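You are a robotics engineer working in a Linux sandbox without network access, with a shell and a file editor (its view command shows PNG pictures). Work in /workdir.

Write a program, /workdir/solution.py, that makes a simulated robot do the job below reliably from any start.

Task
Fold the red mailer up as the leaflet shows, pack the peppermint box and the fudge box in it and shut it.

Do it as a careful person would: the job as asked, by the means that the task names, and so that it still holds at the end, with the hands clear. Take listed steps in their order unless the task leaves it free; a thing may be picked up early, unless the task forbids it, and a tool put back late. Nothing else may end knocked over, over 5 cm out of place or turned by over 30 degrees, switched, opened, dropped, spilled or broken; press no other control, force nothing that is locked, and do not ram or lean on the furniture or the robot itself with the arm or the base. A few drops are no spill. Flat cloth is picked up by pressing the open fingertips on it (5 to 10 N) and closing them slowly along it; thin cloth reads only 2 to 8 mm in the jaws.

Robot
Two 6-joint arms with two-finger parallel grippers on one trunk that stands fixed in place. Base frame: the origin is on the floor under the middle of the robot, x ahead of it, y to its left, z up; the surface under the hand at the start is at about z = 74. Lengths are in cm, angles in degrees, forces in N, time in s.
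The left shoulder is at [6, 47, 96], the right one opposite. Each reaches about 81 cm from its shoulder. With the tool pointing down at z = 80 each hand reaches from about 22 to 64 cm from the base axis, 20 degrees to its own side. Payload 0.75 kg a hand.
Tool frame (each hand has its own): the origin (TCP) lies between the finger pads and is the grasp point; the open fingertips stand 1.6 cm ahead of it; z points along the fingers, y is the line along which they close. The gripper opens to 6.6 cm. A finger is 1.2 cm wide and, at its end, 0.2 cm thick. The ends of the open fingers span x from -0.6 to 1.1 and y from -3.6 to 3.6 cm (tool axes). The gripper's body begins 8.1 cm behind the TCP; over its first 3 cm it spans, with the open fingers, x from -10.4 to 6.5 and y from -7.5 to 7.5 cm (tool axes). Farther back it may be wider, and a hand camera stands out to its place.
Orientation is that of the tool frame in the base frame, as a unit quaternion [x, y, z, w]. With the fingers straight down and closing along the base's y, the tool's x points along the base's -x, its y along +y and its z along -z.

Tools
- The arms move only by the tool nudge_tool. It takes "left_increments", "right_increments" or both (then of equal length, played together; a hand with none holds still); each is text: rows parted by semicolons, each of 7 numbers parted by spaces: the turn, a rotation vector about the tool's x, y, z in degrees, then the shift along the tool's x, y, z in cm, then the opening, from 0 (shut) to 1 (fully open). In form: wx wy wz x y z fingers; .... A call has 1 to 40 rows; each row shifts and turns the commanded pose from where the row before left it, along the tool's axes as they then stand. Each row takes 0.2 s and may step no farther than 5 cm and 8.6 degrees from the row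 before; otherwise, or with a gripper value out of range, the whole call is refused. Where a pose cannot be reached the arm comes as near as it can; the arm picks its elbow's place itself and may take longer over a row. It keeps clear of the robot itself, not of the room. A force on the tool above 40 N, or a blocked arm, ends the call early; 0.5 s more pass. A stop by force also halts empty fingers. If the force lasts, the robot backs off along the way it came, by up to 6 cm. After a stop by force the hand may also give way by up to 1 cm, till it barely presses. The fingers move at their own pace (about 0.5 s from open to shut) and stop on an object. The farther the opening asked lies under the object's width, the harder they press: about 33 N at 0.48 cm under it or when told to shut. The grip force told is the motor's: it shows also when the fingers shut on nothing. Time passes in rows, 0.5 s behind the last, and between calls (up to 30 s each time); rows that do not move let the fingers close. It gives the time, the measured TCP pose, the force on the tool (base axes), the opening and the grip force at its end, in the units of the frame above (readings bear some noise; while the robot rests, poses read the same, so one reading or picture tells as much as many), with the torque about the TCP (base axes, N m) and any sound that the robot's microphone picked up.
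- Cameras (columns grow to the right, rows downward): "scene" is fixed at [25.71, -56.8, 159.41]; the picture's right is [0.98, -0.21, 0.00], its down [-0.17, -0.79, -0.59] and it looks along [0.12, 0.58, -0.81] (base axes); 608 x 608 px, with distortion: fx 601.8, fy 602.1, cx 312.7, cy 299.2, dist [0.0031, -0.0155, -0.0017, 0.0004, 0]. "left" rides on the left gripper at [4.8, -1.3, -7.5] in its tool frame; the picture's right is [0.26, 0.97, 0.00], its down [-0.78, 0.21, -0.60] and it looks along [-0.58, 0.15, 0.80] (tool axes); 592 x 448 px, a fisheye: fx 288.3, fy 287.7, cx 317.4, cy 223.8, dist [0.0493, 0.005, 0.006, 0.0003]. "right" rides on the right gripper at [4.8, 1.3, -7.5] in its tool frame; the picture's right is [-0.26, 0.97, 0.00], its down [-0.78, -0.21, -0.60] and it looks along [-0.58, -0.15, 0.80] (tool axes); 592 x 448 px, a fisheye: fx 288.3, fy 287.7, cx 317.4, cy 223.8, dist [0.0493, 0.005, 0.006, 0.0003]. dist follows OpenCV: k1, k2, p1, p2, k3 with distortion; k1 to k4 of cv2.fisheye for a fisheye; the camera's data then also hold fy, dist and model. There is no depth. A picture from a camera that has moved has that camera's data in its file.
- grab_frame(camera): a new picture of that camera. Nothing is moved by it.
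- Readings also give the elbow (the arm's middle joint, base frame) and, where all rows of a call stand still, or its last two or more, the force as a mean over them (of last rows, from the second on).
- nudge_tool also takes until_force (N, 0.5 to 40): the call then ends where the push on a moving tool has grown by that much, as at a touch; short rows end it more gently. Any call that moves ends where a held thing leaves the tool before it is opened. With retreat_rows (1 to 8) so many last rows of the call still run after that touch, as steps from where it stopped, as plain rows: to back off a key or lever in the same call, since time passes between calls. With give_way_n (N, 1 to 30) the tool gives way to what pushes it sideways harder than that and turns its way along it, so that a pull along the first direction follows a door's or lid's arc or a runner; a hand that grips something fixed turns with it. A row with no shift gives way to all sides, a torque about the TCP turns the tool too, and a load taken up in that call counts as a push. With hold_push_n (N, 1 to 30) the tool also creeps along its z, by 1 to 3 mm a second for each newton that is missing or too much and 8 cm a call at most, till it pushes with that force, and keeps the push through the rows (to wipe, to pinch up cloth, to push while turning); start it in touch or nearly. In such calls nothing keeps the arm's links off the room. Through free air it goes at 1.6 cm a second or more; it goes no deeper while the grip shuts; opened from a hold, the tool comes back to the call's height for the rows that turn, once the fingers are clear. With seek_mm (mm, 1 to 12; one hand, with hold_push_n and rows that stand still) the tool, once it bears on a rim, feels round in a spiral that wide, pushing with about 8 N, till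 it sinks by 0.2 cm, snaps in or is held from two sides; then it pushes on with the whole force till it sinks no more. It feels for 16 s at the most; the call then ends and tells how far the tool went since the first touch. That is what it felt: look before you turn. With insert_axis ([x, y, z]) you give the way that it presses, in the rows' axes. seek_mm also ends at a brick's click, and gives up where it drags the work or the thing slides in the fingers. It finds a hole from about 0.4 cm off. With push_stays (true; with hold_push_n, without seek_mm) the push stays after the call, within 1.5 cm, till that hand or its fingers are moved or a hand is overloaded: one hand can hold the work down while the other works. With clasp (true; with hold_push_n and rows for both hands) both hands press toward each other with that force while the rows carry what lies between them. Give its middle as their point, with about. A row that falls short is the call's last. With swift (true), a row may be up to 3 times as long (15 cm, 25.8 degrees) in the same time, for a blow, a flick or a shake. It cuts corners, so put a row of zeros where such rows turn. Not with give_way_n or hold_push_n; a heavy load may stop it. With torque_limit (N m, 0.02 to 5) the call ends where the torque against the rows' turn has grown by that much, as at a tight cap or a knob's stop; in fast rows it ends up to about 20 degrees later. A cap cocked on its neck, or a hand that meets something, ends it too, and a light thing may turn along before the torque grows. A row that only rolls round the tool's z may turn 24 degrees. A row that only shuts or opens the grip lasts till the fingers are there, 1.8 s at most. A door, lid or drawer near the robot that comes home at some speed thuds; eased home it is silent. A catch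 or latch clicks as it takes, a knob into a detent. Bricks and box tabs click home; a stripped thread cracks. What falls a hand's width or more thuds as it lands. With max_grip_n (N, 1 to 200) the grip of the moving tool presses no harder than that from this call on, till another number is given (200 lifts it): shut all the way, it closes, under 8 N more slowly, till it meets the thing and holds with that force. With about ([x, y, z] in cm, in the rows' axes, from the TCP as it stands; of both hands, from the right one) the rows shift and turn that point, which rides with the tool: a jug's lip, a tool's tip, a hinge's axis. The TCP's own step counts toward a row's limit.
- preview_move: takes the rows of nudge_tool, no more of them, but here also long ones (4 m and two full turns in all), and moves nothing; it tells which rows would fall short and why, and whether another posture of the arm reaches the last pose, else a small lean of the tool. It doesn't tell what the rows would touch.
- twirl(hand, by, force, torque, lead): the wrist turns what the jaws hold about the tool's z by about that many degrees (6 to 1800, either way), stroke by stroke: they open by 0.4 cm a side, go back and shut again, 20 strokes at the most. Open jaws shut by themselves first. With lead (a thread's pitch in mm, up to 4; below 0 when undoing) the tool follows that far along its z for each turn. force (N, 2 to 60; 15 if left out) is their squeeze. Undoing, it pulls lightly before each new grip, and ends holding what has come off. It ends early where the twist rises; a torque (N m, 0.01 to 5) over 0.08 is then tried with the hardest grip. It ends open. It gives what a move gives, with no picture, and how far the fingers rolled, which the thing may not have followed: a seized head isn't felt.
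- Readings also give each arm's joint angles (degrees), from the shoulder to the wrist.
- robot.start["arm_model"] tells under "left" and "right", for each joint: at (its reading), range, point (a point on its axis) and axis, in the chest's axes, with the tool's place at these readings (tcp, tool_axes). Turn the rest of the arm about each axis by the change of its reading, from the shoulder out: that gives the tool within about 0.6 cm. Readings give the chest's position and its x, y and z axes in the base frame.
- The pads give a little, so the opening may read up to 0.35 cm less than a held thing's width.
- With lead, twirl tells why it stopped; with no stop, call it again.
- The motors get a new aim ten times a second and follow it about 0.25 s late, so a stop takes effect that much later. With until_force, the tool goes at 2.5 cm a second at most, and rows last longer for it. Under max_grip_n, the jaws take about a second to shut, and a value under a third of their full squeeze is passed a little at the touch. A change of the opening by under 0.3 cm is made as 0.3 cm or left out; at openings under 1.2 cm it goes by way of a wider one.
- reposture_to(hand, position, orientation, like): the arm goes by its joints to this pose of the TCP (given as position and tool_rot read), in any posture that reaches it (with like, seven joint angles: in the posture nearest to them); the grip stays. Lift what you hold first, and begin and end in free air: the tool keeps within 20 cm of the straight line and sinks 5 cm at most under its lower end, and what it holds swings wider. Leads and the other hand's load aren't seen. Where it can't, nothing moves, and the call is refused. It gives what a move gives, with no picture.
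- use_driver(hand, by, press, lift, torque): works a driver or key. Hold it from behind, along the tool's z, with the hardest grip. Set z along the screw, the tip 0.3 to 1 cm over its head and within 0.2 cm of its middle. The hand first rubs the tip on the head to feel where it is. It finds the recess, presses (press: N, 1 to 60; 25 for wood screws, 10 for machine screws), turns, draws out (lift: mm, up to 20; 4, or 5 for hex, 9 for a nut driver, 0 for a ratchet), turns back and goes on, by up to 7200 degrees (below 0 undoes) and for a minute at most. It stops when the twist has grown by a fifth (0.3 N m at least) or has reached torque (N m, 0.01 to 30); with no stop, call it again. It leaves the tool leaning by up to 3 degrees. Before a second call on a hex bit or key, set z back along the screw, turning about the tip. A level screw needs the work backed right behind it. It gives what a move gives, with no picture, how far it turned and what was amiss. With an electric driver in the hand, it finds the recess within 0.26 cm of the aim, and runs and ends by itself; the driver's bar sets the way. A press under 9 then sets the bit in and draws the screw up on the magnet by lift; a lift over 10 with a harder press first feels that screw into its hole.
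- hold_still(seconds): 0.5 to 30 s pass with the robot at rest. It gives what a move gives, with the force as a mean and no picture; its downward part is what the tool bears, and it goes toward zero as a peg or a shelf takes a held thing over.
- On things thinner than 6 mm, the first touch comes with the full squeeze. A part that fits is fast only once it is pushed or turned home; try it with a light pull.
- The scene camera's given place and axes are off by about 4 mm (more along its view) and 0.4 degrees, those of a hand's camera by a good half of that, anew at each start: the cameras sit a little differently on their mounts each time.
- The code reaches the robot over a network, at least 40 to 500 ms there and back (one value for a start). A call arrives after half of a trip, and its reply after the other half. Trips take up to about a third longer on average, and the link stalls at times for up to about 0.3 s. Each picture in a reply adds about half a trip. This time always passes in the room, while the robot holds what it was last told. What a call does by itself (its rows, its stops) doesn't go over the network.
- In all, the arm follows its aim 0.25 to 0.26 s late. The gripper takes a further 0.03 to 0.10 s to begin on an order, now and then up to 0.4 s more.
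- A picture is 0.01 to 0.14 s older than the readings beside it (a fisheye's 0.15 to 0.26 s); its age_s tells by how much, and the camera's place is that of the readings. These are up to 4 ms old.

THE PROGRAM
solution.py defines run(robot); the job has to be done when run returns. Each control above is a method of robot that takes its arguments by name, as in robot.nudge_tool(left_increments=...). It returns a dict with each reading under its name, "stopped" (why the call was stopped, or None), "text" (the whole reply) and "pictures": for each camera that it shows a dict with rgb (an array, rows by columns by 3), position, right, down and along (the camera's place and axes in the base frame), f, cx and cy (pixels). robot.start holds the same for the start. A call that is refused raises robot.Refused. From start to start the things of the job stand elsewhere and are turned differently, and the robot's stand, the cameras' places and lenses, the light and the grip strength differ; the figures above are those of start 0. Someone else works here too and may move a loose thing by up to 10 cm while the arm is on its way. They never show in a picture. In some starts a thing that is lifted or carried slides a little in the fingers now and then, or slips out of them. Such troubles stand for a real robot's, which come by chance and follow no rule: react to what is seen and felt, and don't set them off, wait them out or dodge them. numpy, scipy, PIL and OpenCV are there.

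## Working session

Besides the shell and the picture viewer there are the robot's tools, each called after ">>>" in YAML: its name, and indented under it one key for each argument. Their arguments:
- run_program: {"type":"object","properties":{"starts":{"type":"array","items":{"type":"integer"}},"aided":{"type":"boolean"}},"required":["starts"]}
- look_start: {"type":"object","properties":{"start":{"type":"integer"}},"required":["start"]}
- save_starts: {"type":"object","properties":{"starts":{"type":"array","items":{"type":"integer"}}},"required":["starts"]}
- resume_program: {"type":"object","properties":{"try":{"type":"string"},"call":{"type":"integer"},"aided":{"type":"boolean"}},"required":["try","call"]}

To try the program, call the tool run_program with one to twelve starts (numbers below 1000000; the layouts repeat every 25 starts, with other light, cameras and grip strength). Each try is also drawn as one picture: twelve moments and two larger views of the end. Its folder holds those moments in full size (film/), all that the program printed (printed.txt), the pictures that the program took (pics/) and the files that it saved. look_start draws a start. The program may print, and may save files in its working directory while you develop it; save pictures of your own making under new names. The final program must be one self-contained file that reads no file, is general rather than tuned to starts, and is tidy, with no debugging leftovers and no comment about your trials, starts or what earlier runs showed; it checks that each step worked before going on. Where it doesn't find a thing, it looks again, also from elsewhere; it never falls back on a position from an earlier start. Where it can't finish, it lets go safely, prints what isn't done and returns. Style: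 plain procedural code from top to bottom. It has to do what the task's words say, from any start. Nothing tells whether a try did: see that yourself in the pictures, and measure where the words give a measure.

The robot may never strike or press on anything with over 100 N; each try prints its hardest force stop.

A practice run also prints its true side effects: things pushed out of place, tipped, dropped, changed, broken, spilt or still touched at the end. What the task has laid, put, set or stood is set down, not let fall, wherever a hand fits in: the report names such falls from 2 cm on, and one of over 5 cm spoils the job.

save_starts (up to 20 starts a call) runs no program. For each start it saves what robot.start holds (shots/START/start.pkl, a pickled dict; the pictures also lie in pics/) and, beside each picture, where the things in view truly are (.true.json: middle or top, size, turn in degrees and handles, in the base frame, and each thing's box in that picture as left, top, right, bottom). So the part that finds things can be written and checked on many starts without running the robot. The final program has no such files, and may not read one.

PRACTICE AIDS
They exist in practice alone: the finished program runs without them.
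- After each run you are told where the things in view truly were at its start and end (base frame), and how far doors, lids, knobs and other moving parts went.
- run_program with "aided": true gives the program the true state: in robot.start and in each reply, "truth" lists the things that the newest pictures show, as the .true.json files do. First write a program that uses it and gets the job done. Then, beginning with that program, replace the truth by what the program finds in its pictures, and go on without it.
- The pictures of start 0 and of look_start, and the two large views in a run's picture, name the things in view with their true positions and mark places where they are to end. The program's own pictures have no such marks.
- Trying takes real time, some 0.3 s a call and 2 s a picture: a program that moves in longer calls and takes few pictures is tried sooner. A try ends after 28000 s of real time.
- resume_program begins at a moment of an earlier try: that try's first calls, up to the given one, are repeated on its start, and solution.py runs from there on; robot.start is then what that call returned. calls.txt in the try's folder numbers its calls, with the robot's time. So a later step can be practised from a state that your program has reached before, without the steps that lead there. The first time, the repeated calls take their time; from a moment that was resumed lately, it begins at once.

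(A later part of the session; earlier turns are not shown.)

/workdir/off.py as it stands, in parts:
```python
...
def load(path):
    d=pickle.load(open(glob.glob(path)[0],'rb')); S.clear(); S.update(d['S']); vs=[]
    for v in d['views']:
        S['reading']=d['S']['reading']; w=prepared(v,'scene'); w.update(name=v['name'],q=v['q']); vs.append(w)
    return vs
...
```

View /workdir/ends_089.png

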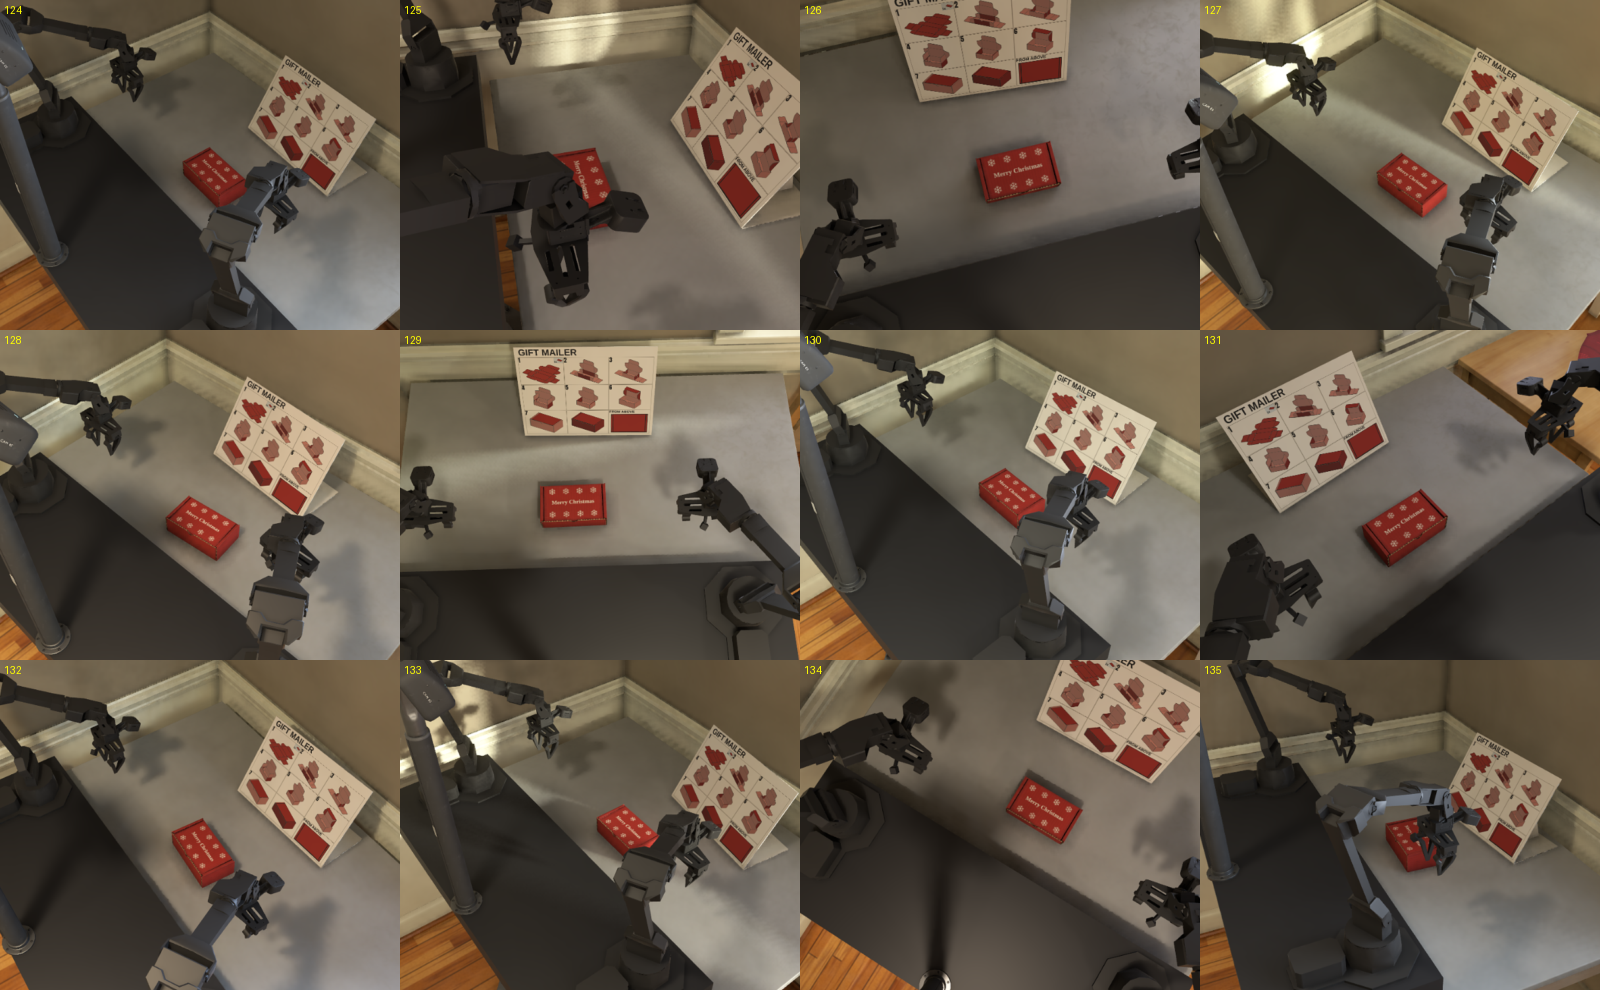

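View /workdir/runs/089_start128/film.png

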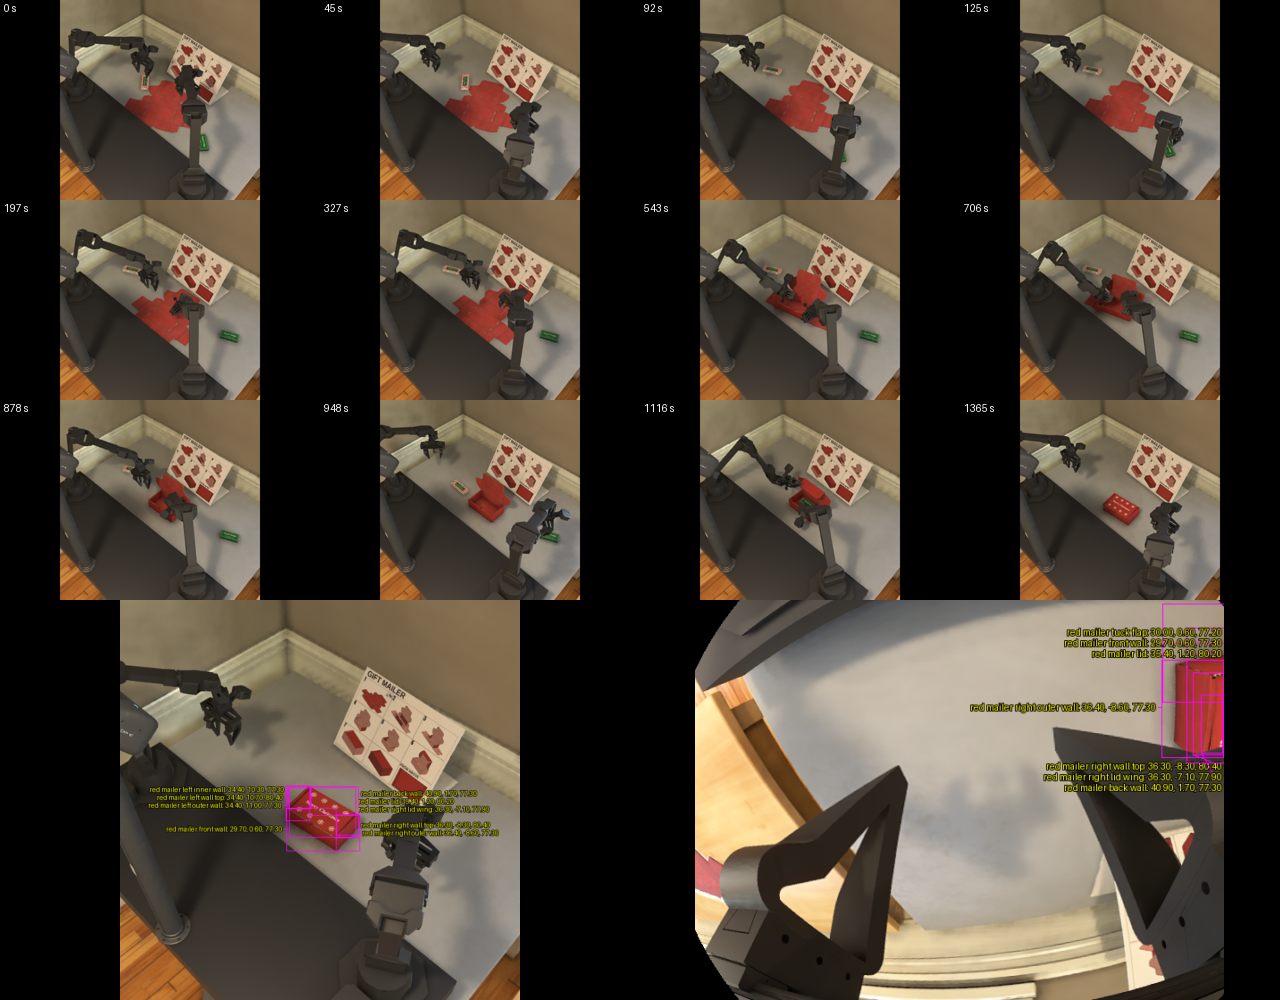

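```bash
cd /workdir && python3 - <<'E'
from PIL import Image, ImageDraw
import glob,json,numpy as np
W=Image.new('RGB',(4*400,3*303))
for i,n in enumerate(range(124,136)):
    best=None
    fs=sorted(glob.glob(f'/workdir/runs/089_start{n}/pics/*_right.png'))
    for f in fs[::-1]:
        d=json.load(open(f[:-4]+'.json')); p=np.array(d['position'])
        a=np.asarray(Image.open(f).convert('RGB')).astype(float)
        g=((a[...,1]>1.25*a[...,0])&(a[...,1]>1.2*a[...,2])&(a[...,1]>30)).sum()
        if abs(p[1])<16 and g>500: best=f; break
    im=Image.open(best).convert('RGB').resize((400,303)); ImageDraw.Draw(im).text((4,4),f'{n} {best.split("/")[-1]}',fill='yellow')
    W.paste(im,((i%4)*400,(i//4)*303))
W.save('/workdir/inside_089.png')
E
cmp solution.py final_089.py && echo same; grep -n "#" solution.py | cut -c1-150; grep -n -i -E "start [0-9]|trial|run [0-9]|debug" solution.py; cat runs/089_*/printed.txt | sort | uniq -c
```

```text
same
36:# ---------------------------------------------------------------- arm geometry
97:# ---------------------------------------------------------------- moving
98:# A stance is (point between the fingertips, tool axes, opening, push) in the mailer's frame:
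99:# origin under the middle of its floor, u toward the lid, v to the left, z up.
251:# ---------------------------------------------------------------- stances
292:# ---------------------------------------------------------------- the mailer's shape
372:# ---------------------------------------------------------------- seeing
606:# ---------------------------------------------------------------- finding the mailer
607:# A viewpoint is u, v (to the hand's own side), z, and the hand's lean, swing and roll in the base frame.
681:# ---------------------------------------------------------------- holding and shifting the mailer
809:# ---------------------------------------------------------------- the boxes of sweets
810:# Size of each box, and of its green part from the top down: a label, or the whole box.
1054:# ---------------------------------------------------------------- the back ears
1111:# ---------------------------------------------------------------- the front wall
1211:# ---------------------------------------------------------------- the front ears and the back wall
1314:# ---------------------------------------------------------------- the side walls
1315:# Angles of the outer wall, the top strip and the inner wall in the shapes that a side wall rests in.
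1317:# Angles of the inner wall as it is rolled down, and how far from its crease the finger is then.
1460:# ---------------------------------------------------------------- the flap and the wings
1461:# The flap is left short of square, so that its spring holds it against the front wall and keeps the lid down.
1584:# ---------------------------------------------------------------- shutting
1648:# ---------------------------------------------------------------- the job
      1 Hindered: an arm was blocked.
     12 The mailer is folded, packed and shut.
```

View /workdir/inside_089.png

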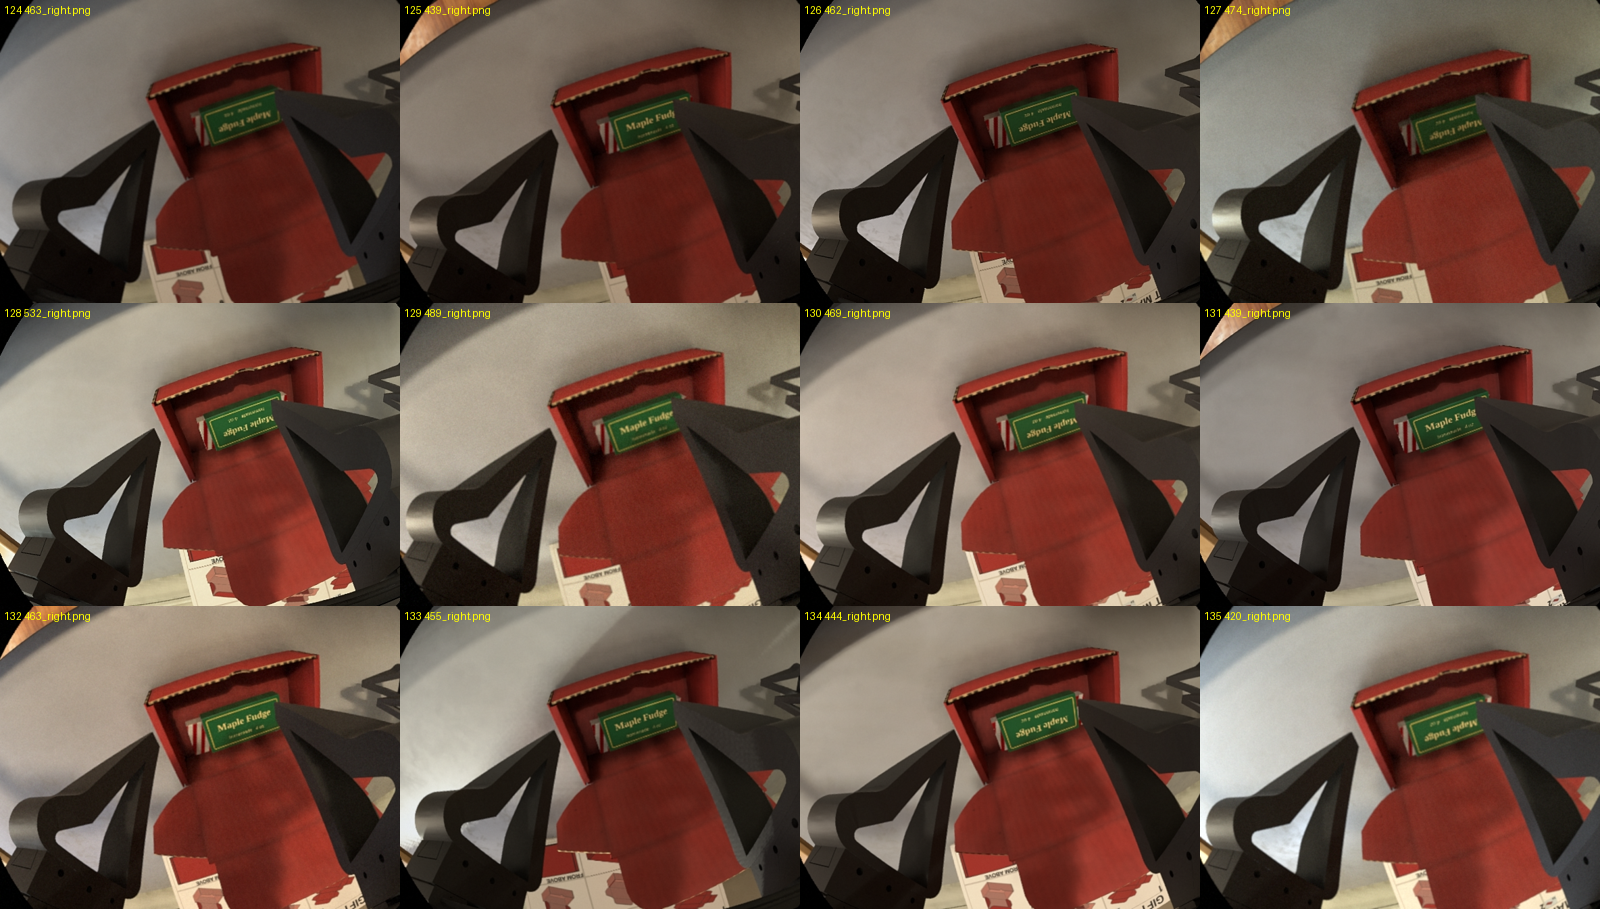

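```bash
cd /workdir && sed -n '/^# -* the boxes of sweets/,/^# -* the back ears/p' solution.py | sed -n '95,250p'; for n in 124 125 128 129; do echo -n "$n: "; ls runs/089_start$n/pics | grep png | sed -E 's/^0*([0-9]+)_(.).*/\1\2/' | tr '\n' ' '; echo; done
```

```text
                R = rz(place[2] + flip) @ rx(across * RAD) @ ry(along * RAD) @ DOWN
                room = min(ease(hand, from_base((*place[:2], z), R, 1)) for z in (0.5, 9))
                options.append((min(room, 0.7) - abs(along) / 50 - abs(across) / 20 - 5 * (room < 0), along, R))
    score, along, R = max(options, key=lambda option: option[0])
    if score < -4:
        raise Trouble('a box of sweets is out of reach')
    return R, ry(along * RAD) @ DOWN


def holds(hand, name):
    return -0.7 < width(hand) - SWEETS[name][0][1] < 0.35


def grasp(hand, name, place):
    """Takes a box that lies at a place and lifts it a little; tells whether it came along."""
    R, S['held'] = sweet_grip(hand, place)
    grip = from_base((*place[:2], TIP_HEIGHT + JAW * abs(R[2, 1])), R, 1)
    move(hand, shifted(grip, 8 * UP), shifted(grip, 3 * UP))
    settle(hand, tries=2)
    seen = sight_on_table(name, look(hand))[1]
    if seen is None or np.linalg.norm(seen[:2] - place[:2]) > 2:
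        return False
    move(hand, grip, step=0.5)
    if where(hand)[0][2] > grip[0][2] + 0.6:
        return False
    set_grip(hand, 0)
    return holds(hand, name) and move(hand, shifted(grip, 3 * UP, opening=0), step=0.8) and holds(hand, name)


def pick_up(name):
    """Finds a box, takes it and lifts it; returns the hand that holds it."""
    place = S['sweets'].pop(name, None)
    for attempt in range(10):
        if place is None:
            place = search_for(name)
        if S['fold']['front'] and np.all(np.abs((place - mailer_place()) @ S['axes'])[:2] < (FLOOR + 1, EAR + 1)):
            raise Trouble('the %s lies askew in the mailer' % name)
        hand = HANDS[int(place[1] < 0)]
        R = sweet_grip(hand, place)[0]
        move(hand, from_base(A([*place[:2], 10]) + 2.5 * R[:, 0] * [1, 1, 0], R, 1), step=3.5)
        settle(hand)
        miss, seen = sight_on_table(name, look(hand))
        if miss < 0.25 and np.linalg.norm(seen[:2] - place[:2]) < 2.5 and abs(np.sin(seen[2] - place[2])) < 0.3:
            if tried(grasp, hand, name, seen):
                return hand
            set_grip(hand, 1)
            move(hand, shifted(aimed(hand), 7 * UP))
        place = seen if miss < 0.25 or miss < 1 and attempt % 2 == 0 else None
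    raise Trouble('the %s could not be picked up' % name)


def holding(hand, point, tilt=0):
    """The stance that has the held box's underside at a point, its length along v and its far side tilted up."""
    options = [stance(point + TIP_HEIGHT * box[:, 2], box @ S['held'])
               for box in (ry(-tilt * RAD) @ rz(SIDE[hand] * turn * RAD) for turn in (-90, 90))]
    return options[0] if ease(hand, options[0]) > 0 else options[1]


def set_aside(hand, name):
    """Sets the held box down far out on the hand's own side; tells whether it got there."""
    spot = (49, SIDE[hand] * 42)
    there = holding(hand, from_base((*spot, 0), DOWN, 0)[0])
    done = holds(hand, name) and move(hand, shifted(there, 2.5 * UP), step=2)
    if done:
        settle(hand, tries=1)
        done = move(hand, there, step=0.4)
    set_grip(hand, 1)
    if done:
        S['sweets'][name] = A([*spot, mailer_place()[2] + np.pi / 2])
    stand_by(hand)
    return done


def in_the_way(name):
    if name not in S['sweets']:
        S['sweets'][name] = search_for(name)
    (length, breadth, _), (x, y, angle) = SWEETS[name][0], S['sweets'][name]
    rim = A([(u, v, 0) for u in np.linspace(-0.5, 0.5, 7) * length for v in (-breadth / 2, breadth / 2)])
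    rim = rim @ rz(angle).T + [x, y, 0]
    return x < 28 or np.any(np.abs(rim[:, 1]) < np.where(rim[:, 0] < 48, 32, 19))


def clear_room():
    """Moves the boxes out of the room that the folding needs."""
    for name in SWEETS:
        for attempt in range(6):
            if in_the_way(name):
                set_aside(pick_up(name), name)
        if in_the_way(name):
            raise Trouble('the %s could not be moved aside' % name)


def slid_in_hand(hand, name):
    """How far the held box's middle is from the fingers; None if it does not lie square in them."""
    point, R = where(hand)[:2]
    box = R @ S['held'].T
    origin = S['origin'] + S['axes'] @ (point - TIP_HEIGHT * box[:, 2])
    miss, seen = sight(name, look(hand), origin, S['axes'] @ box, (3.5, 2))
    return seen[0] * box[:, 0] if miss < 0.35 else None


def lay_in(hand, name, floor, only_if_square):
    """Lays the held box in the mailer, leaning back to pass between the front wall and the upright lid."""
    tilt, u = np.interp(floor, [0.3, 2], [23, 20.5]), np.interp(floor, [0.3, 2], [2.3, 1.6])
    if not move(hand, holding(hand, A([u - 2, SIDE[hand] * 27, 3]), tilt / 2), step=2):
        return
    fetch(other(hand), BESIDE, PACKING_PLACE, 2)
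    there = holding(hand, A([u, 0, floor + 1.2]), tilt)
    over = shifted(there, [-1, 0, 7.7 - floor])
    if not (holds(hand, name) and move(hand, shifted(over, [-1, SIDE[hand] * 19, 0]), over, step=2)):
        return
    settle(hand, tries=2)
    slid = slid_in_hand(hand, name)
    if slid is not None:
        there, over = shifted(there, -slid), shifted(over, -slid)
    elif only_if_square:
        return
    if move(hand, over, shifted(there, [-0.4, 0, 3.5]), shifted(there, 2 * UP), shifted(there, 1.2 * UP), step=0.6):
        move(hand, shifted(there, np.clip(aimed(hand)[0] - where(hand)[0], -1, 1)), step=0.4)
        set_grip(hand, (SWEETS[name][0][1] + 0.45) / (2 * JAW))
    move(hand, shifted(aimed(hand), 2.5 * UP), shifted(over, 0, opening=aimed(hand)[2]), step=0.8)


def take_back(hand, name):
    """Carries a box that could not be laid in out over the side wall and sets it down."""
    here = aimed(hand)
    if abs(here[0][1]) < 20:
        above = shifted(here, [-0.5, 0, 9.5 - here[0][2]])
        move(hand, above, shifted(above, [-1, SIDE[hand] * 20 - here[0][1], 0]), step=2)
    set_aside(hand, name)


def is_packed(hand, name, floor):
    views = locate([hand], OVER_FRONT, ('lid',))
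    miss, seen = sight(name, views, S['origin'] + floor * UP, S['axes'], (5, 8))
    stand_by(*HANDS)
    return miss < 0.7


def pack(name, floor):
    """Packs a box on a floor of some height: the mailer's own, or the box under it."""
    for attempt in range(6):
        hand = pick_up(name)
        tried(lay_in, hand, name, floor, attempt < 2)
        if aimed(hand)[2] == 0 and holds(hand, name):
            take_back(hand, name)
        elif is_packed(hand, name, floor) or is_packed(other(hand), name, floor):
            return
    raise Trouble('the %s could not be packed' % name)


# ---------------------------------------------------------------- the back ears
124: 0l 0r 0s 3l 4r 8l 9r 12l 13r 17l 18r 21l 22r 27l 28r 32l 33r 35s 39s 40l 41r 44l 50l 64s 65l 66r 69l 70r 84l 85r 97l 98r 129l 130r 151l 152r 181l 182r 204l 229r 240l 253l 264r 266r 270r 272r 285r 287r 308r 321r 333l 346l 359l 387l 401l 409l 414l 421r 426l 434l 438r 443r 450l 455r 463r 476l 489l 527l 528r 532l 542l 545l 546r 563l 564r 
125: 0l 0r 0s 3l 4r 8l 9r 12l 13r 17l 18r 21l 22r 27l 28r 32l 33r 35s 39s 40l 41r 44s 45l 46r 49r 55r 69l 70r 83l 84r 116l 117r 146l 147r 170l 196r 206l 219l 231l 243r 245r 249r 251r 265r 267r 289r 303r 315l 329l 342l 363l 377l 385l 390l 397r 402l 410l 414r 419r 426l 431r 439r 452l 465l 503l 504r 508l 518l 521l 522r 539l 540r 
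128: 0l 0r 0s 3l 4r 8l 9r 12l 13r 18l 19r 23l 24r 28l 29r 33l 34r 36s 40s 41l 42r 46l 51l 65s 66l 67r 70r 76r 82r 86r 92r 103s 104l 105r 108r 114r 128l 129r 141l 142r 154l 155r 184l 185r 213l 214r 236l 261r 272l 284l 296r 298r 301r 303r 318r 320r 342r 357r 368l 382l 395l 416l 430l 438l 443l 450r 455l 459r 463s 464l 465r 468s 469l 470r 473s 474l 475r 478l 483l 490r 495l 503l 507r 512r 519l 524r 532r 545l 558l 595l 596r 601l 611l 614l 615r 631l 632r 
129: 0l 0r 0s 3l 4r 8l 9r 12l 13r 17l 18r 21l 22r 26l 27r 31l 32r 34s 38s 39l 40r 43l 49l 63s 64l 65r 68r 74r 87l 88r 101l 102r 114l 115r 146l 147r 176l 177r 199l 224r 235l 248l 259r 261r 265r 267r 280r 282r 306r 321r 336r 347l 361l 374l 395l 410l 417l 422l 427l 430s 431l 432r 435l 440l 447r 452l 460l 464r 469r 476l 481r 489r 502l 515l 553l 554r 558l 568l 571l 572r 589l 590r 
```

```bash
cd /workdir && for n in $(seq 124 135); do echo -n "$n: "; ls runs/089_start$n/pics | grep png | sed -E 's/^0*([0-9]+)_(.).*/\2/' | tr -d '\n' | cut -c19- ; echo; done | grep .; python3 - <<'E'
from PIL import Image, ImageDraw
L=[(128,'443_left'),(128,'450_right'),(128,'455_left'),(128,'463_scene'),(128,'070_right'),(128,'076_right'),(128,'082_right'),(128,'086_right'),(129,'422_left'),(129,'427_left'),(129,'430_scene'),(129,'435_left')]
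W=Image.new('RGB',(4*400,3*303))
for i,(n,f) in enumerate(L):
    im=Image.open(f'/workdir/runs/089_start{n}/pics/{f}.png').convert('RGB').resize((400,303)); ImageDraw.Draw(im).text((4,4),f'{n} {f}',fill='yellow')
    W.paste(im,((i%4)*400,(i//4)*303))
W.save('/workdir/regrasp_089.png')
E
```

```text
124: slrllslrlrlrlrlrlrlrlrllrrrrrrrrlllllllrllrrlrrlllrlllrlr
125: slrslrrrlrlrlrlrlrlllrrrrrrrrlllllllrllrrlrrlllrlllrlr
126: slrllslrrrrrrlrlrlrlrlrllrrrrrrrrlllllllrllrrlrrlllrlllrlr
127: slrslrrrlrlrlrlrlrllrrrrrrrrlllllllllrllrrlrrlllrlllrlr
128: slrllslrrrrrrslrrrlrlrlrlrlrlrllrrrrrrrrlllllllrlrslrslrslrllrllrrlrrlllrlllrlr
129: slrllslrrrlrlrlrlrlrlrllrrrrrrrrrllllllllslrllrllrrlrrlllrlllrlr
130: slrllslrlrlrlrlrlrlrllrrrrrrrrlllllllrllrrrslrrrlrrlllrlllrlr
131: slrslrrrlrlrlrlrlrlrllrrrrrrrrlllllllrllrrlrrlllrlllrlr
132: slrllslrrrlrlrlrlrlrlrllrrrrrrrrlllllllrllrrlrrlllrlllrlrlr
133: slrllslrrrlrlrlrlrlrlllrrrrrrrrlllllllrllrrlrrlllrlllrlr
134: slrllslrrrlrlrlrlrlrllrrrrrrrrlllllllrllrrlrrlllrlllrlr
135: slrslrlrlrlrlrlrllrrrrrrrrlllllllrllrrlrrlllrlllrlr
```

View /workdir/regrasp_089.png

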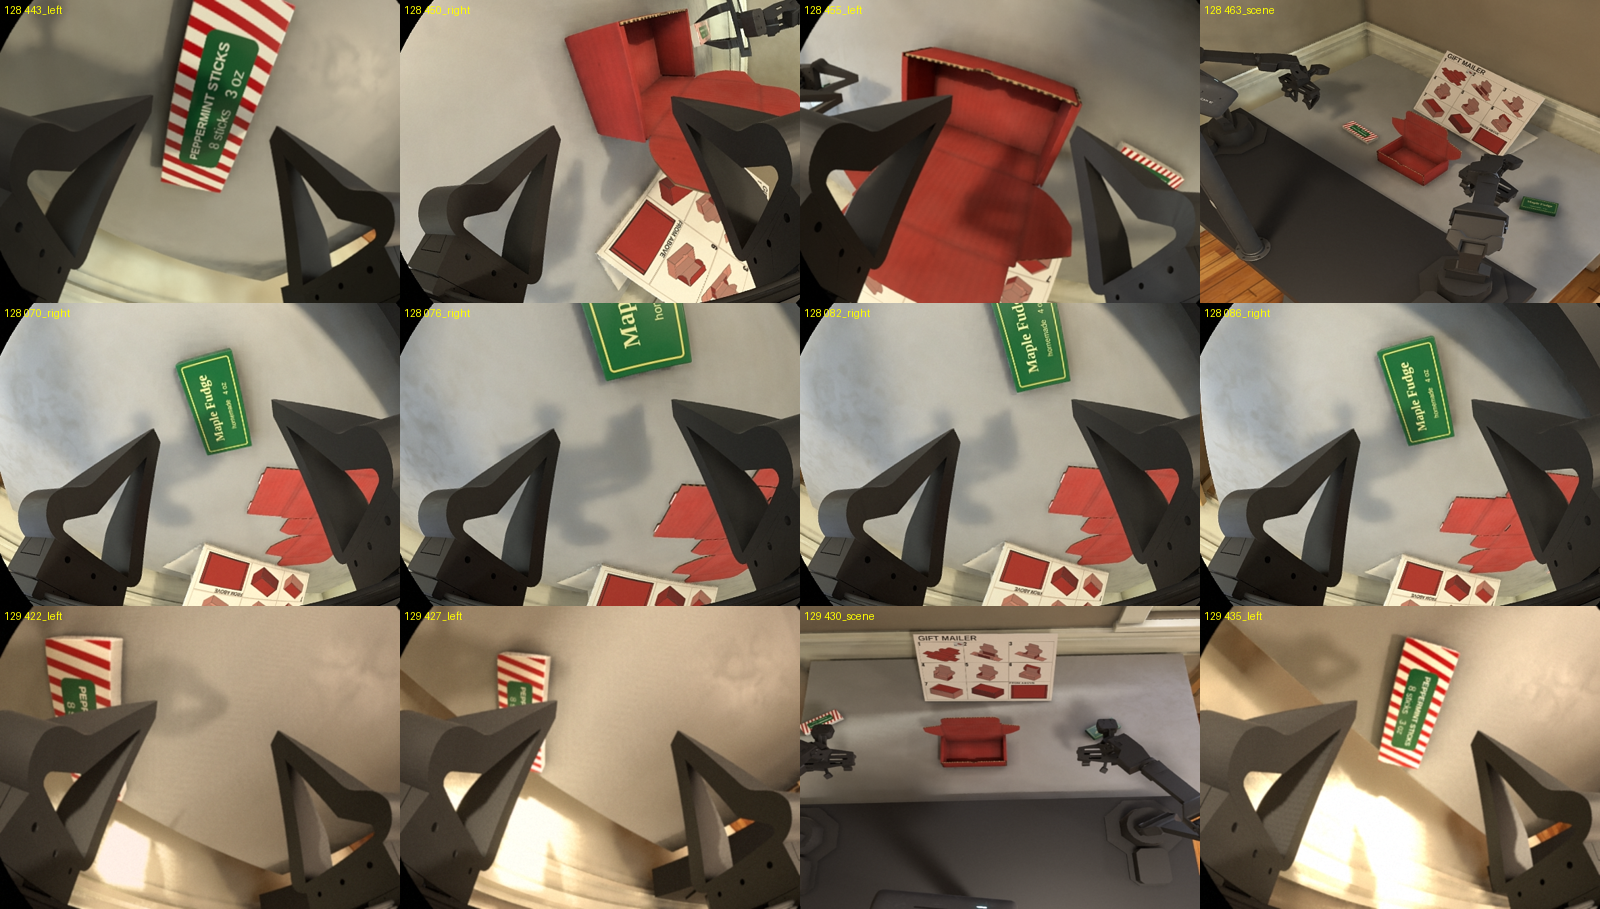

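```bash
cd /workdir && python3 - <<'E'
from PIL import Image, ImageDraw
import glob,os
def seq(n): return [os.path.basename(f) for f in sorted(glob.glob(f'runs/089_start{n}/pics/*.png'))]
a=seq(126); s=''.join(f[4] for f in a); i=s.index('lrrrrrr'); L=[(126,f) for f in a[i+2:i+6]]
b=seq(130); s=''.join(f[4] for f in b); i=s.index('rrrslrrr'); L+=[(130,b[j]) for j in (i+1,i+2,i+3,i+6)]
W=Image.new('RGB',(4*400,2*303))
for i,(n,f) in enumerate(L):
    im=Image.open(f'runs/089_start{n}/pics/{f}').convert('RGB').resize((400,303)); ImageDraw.Draw(im).text((4,4),f'{n} {f}',fill='yellow')
    W.paste(im,((i%4)*400,(i//4)*303))
W.save('regrasp2_089.png')
E
cmp solution.py runs/089_start135/solution.py && echo "solution.py is the file that was run"
```

```text
solution.py is the file that was run
```

View /workdir/regrasp2_089.png

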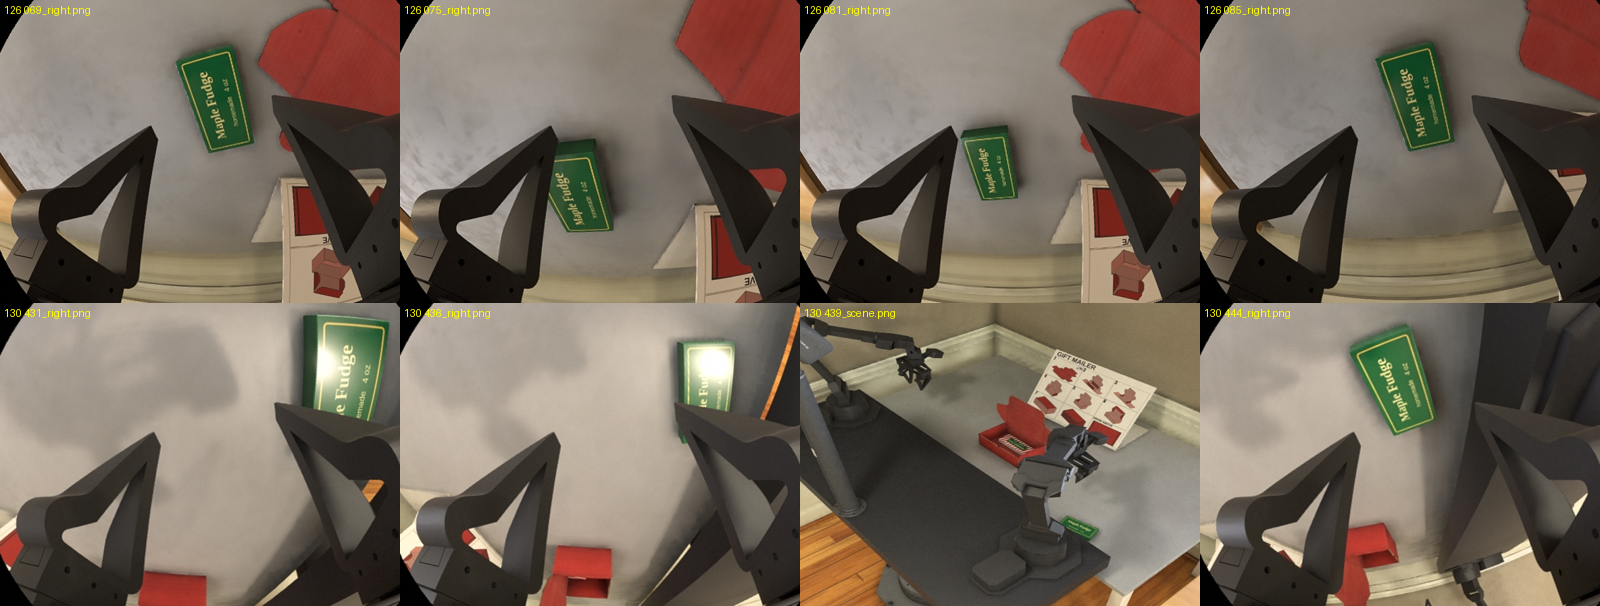

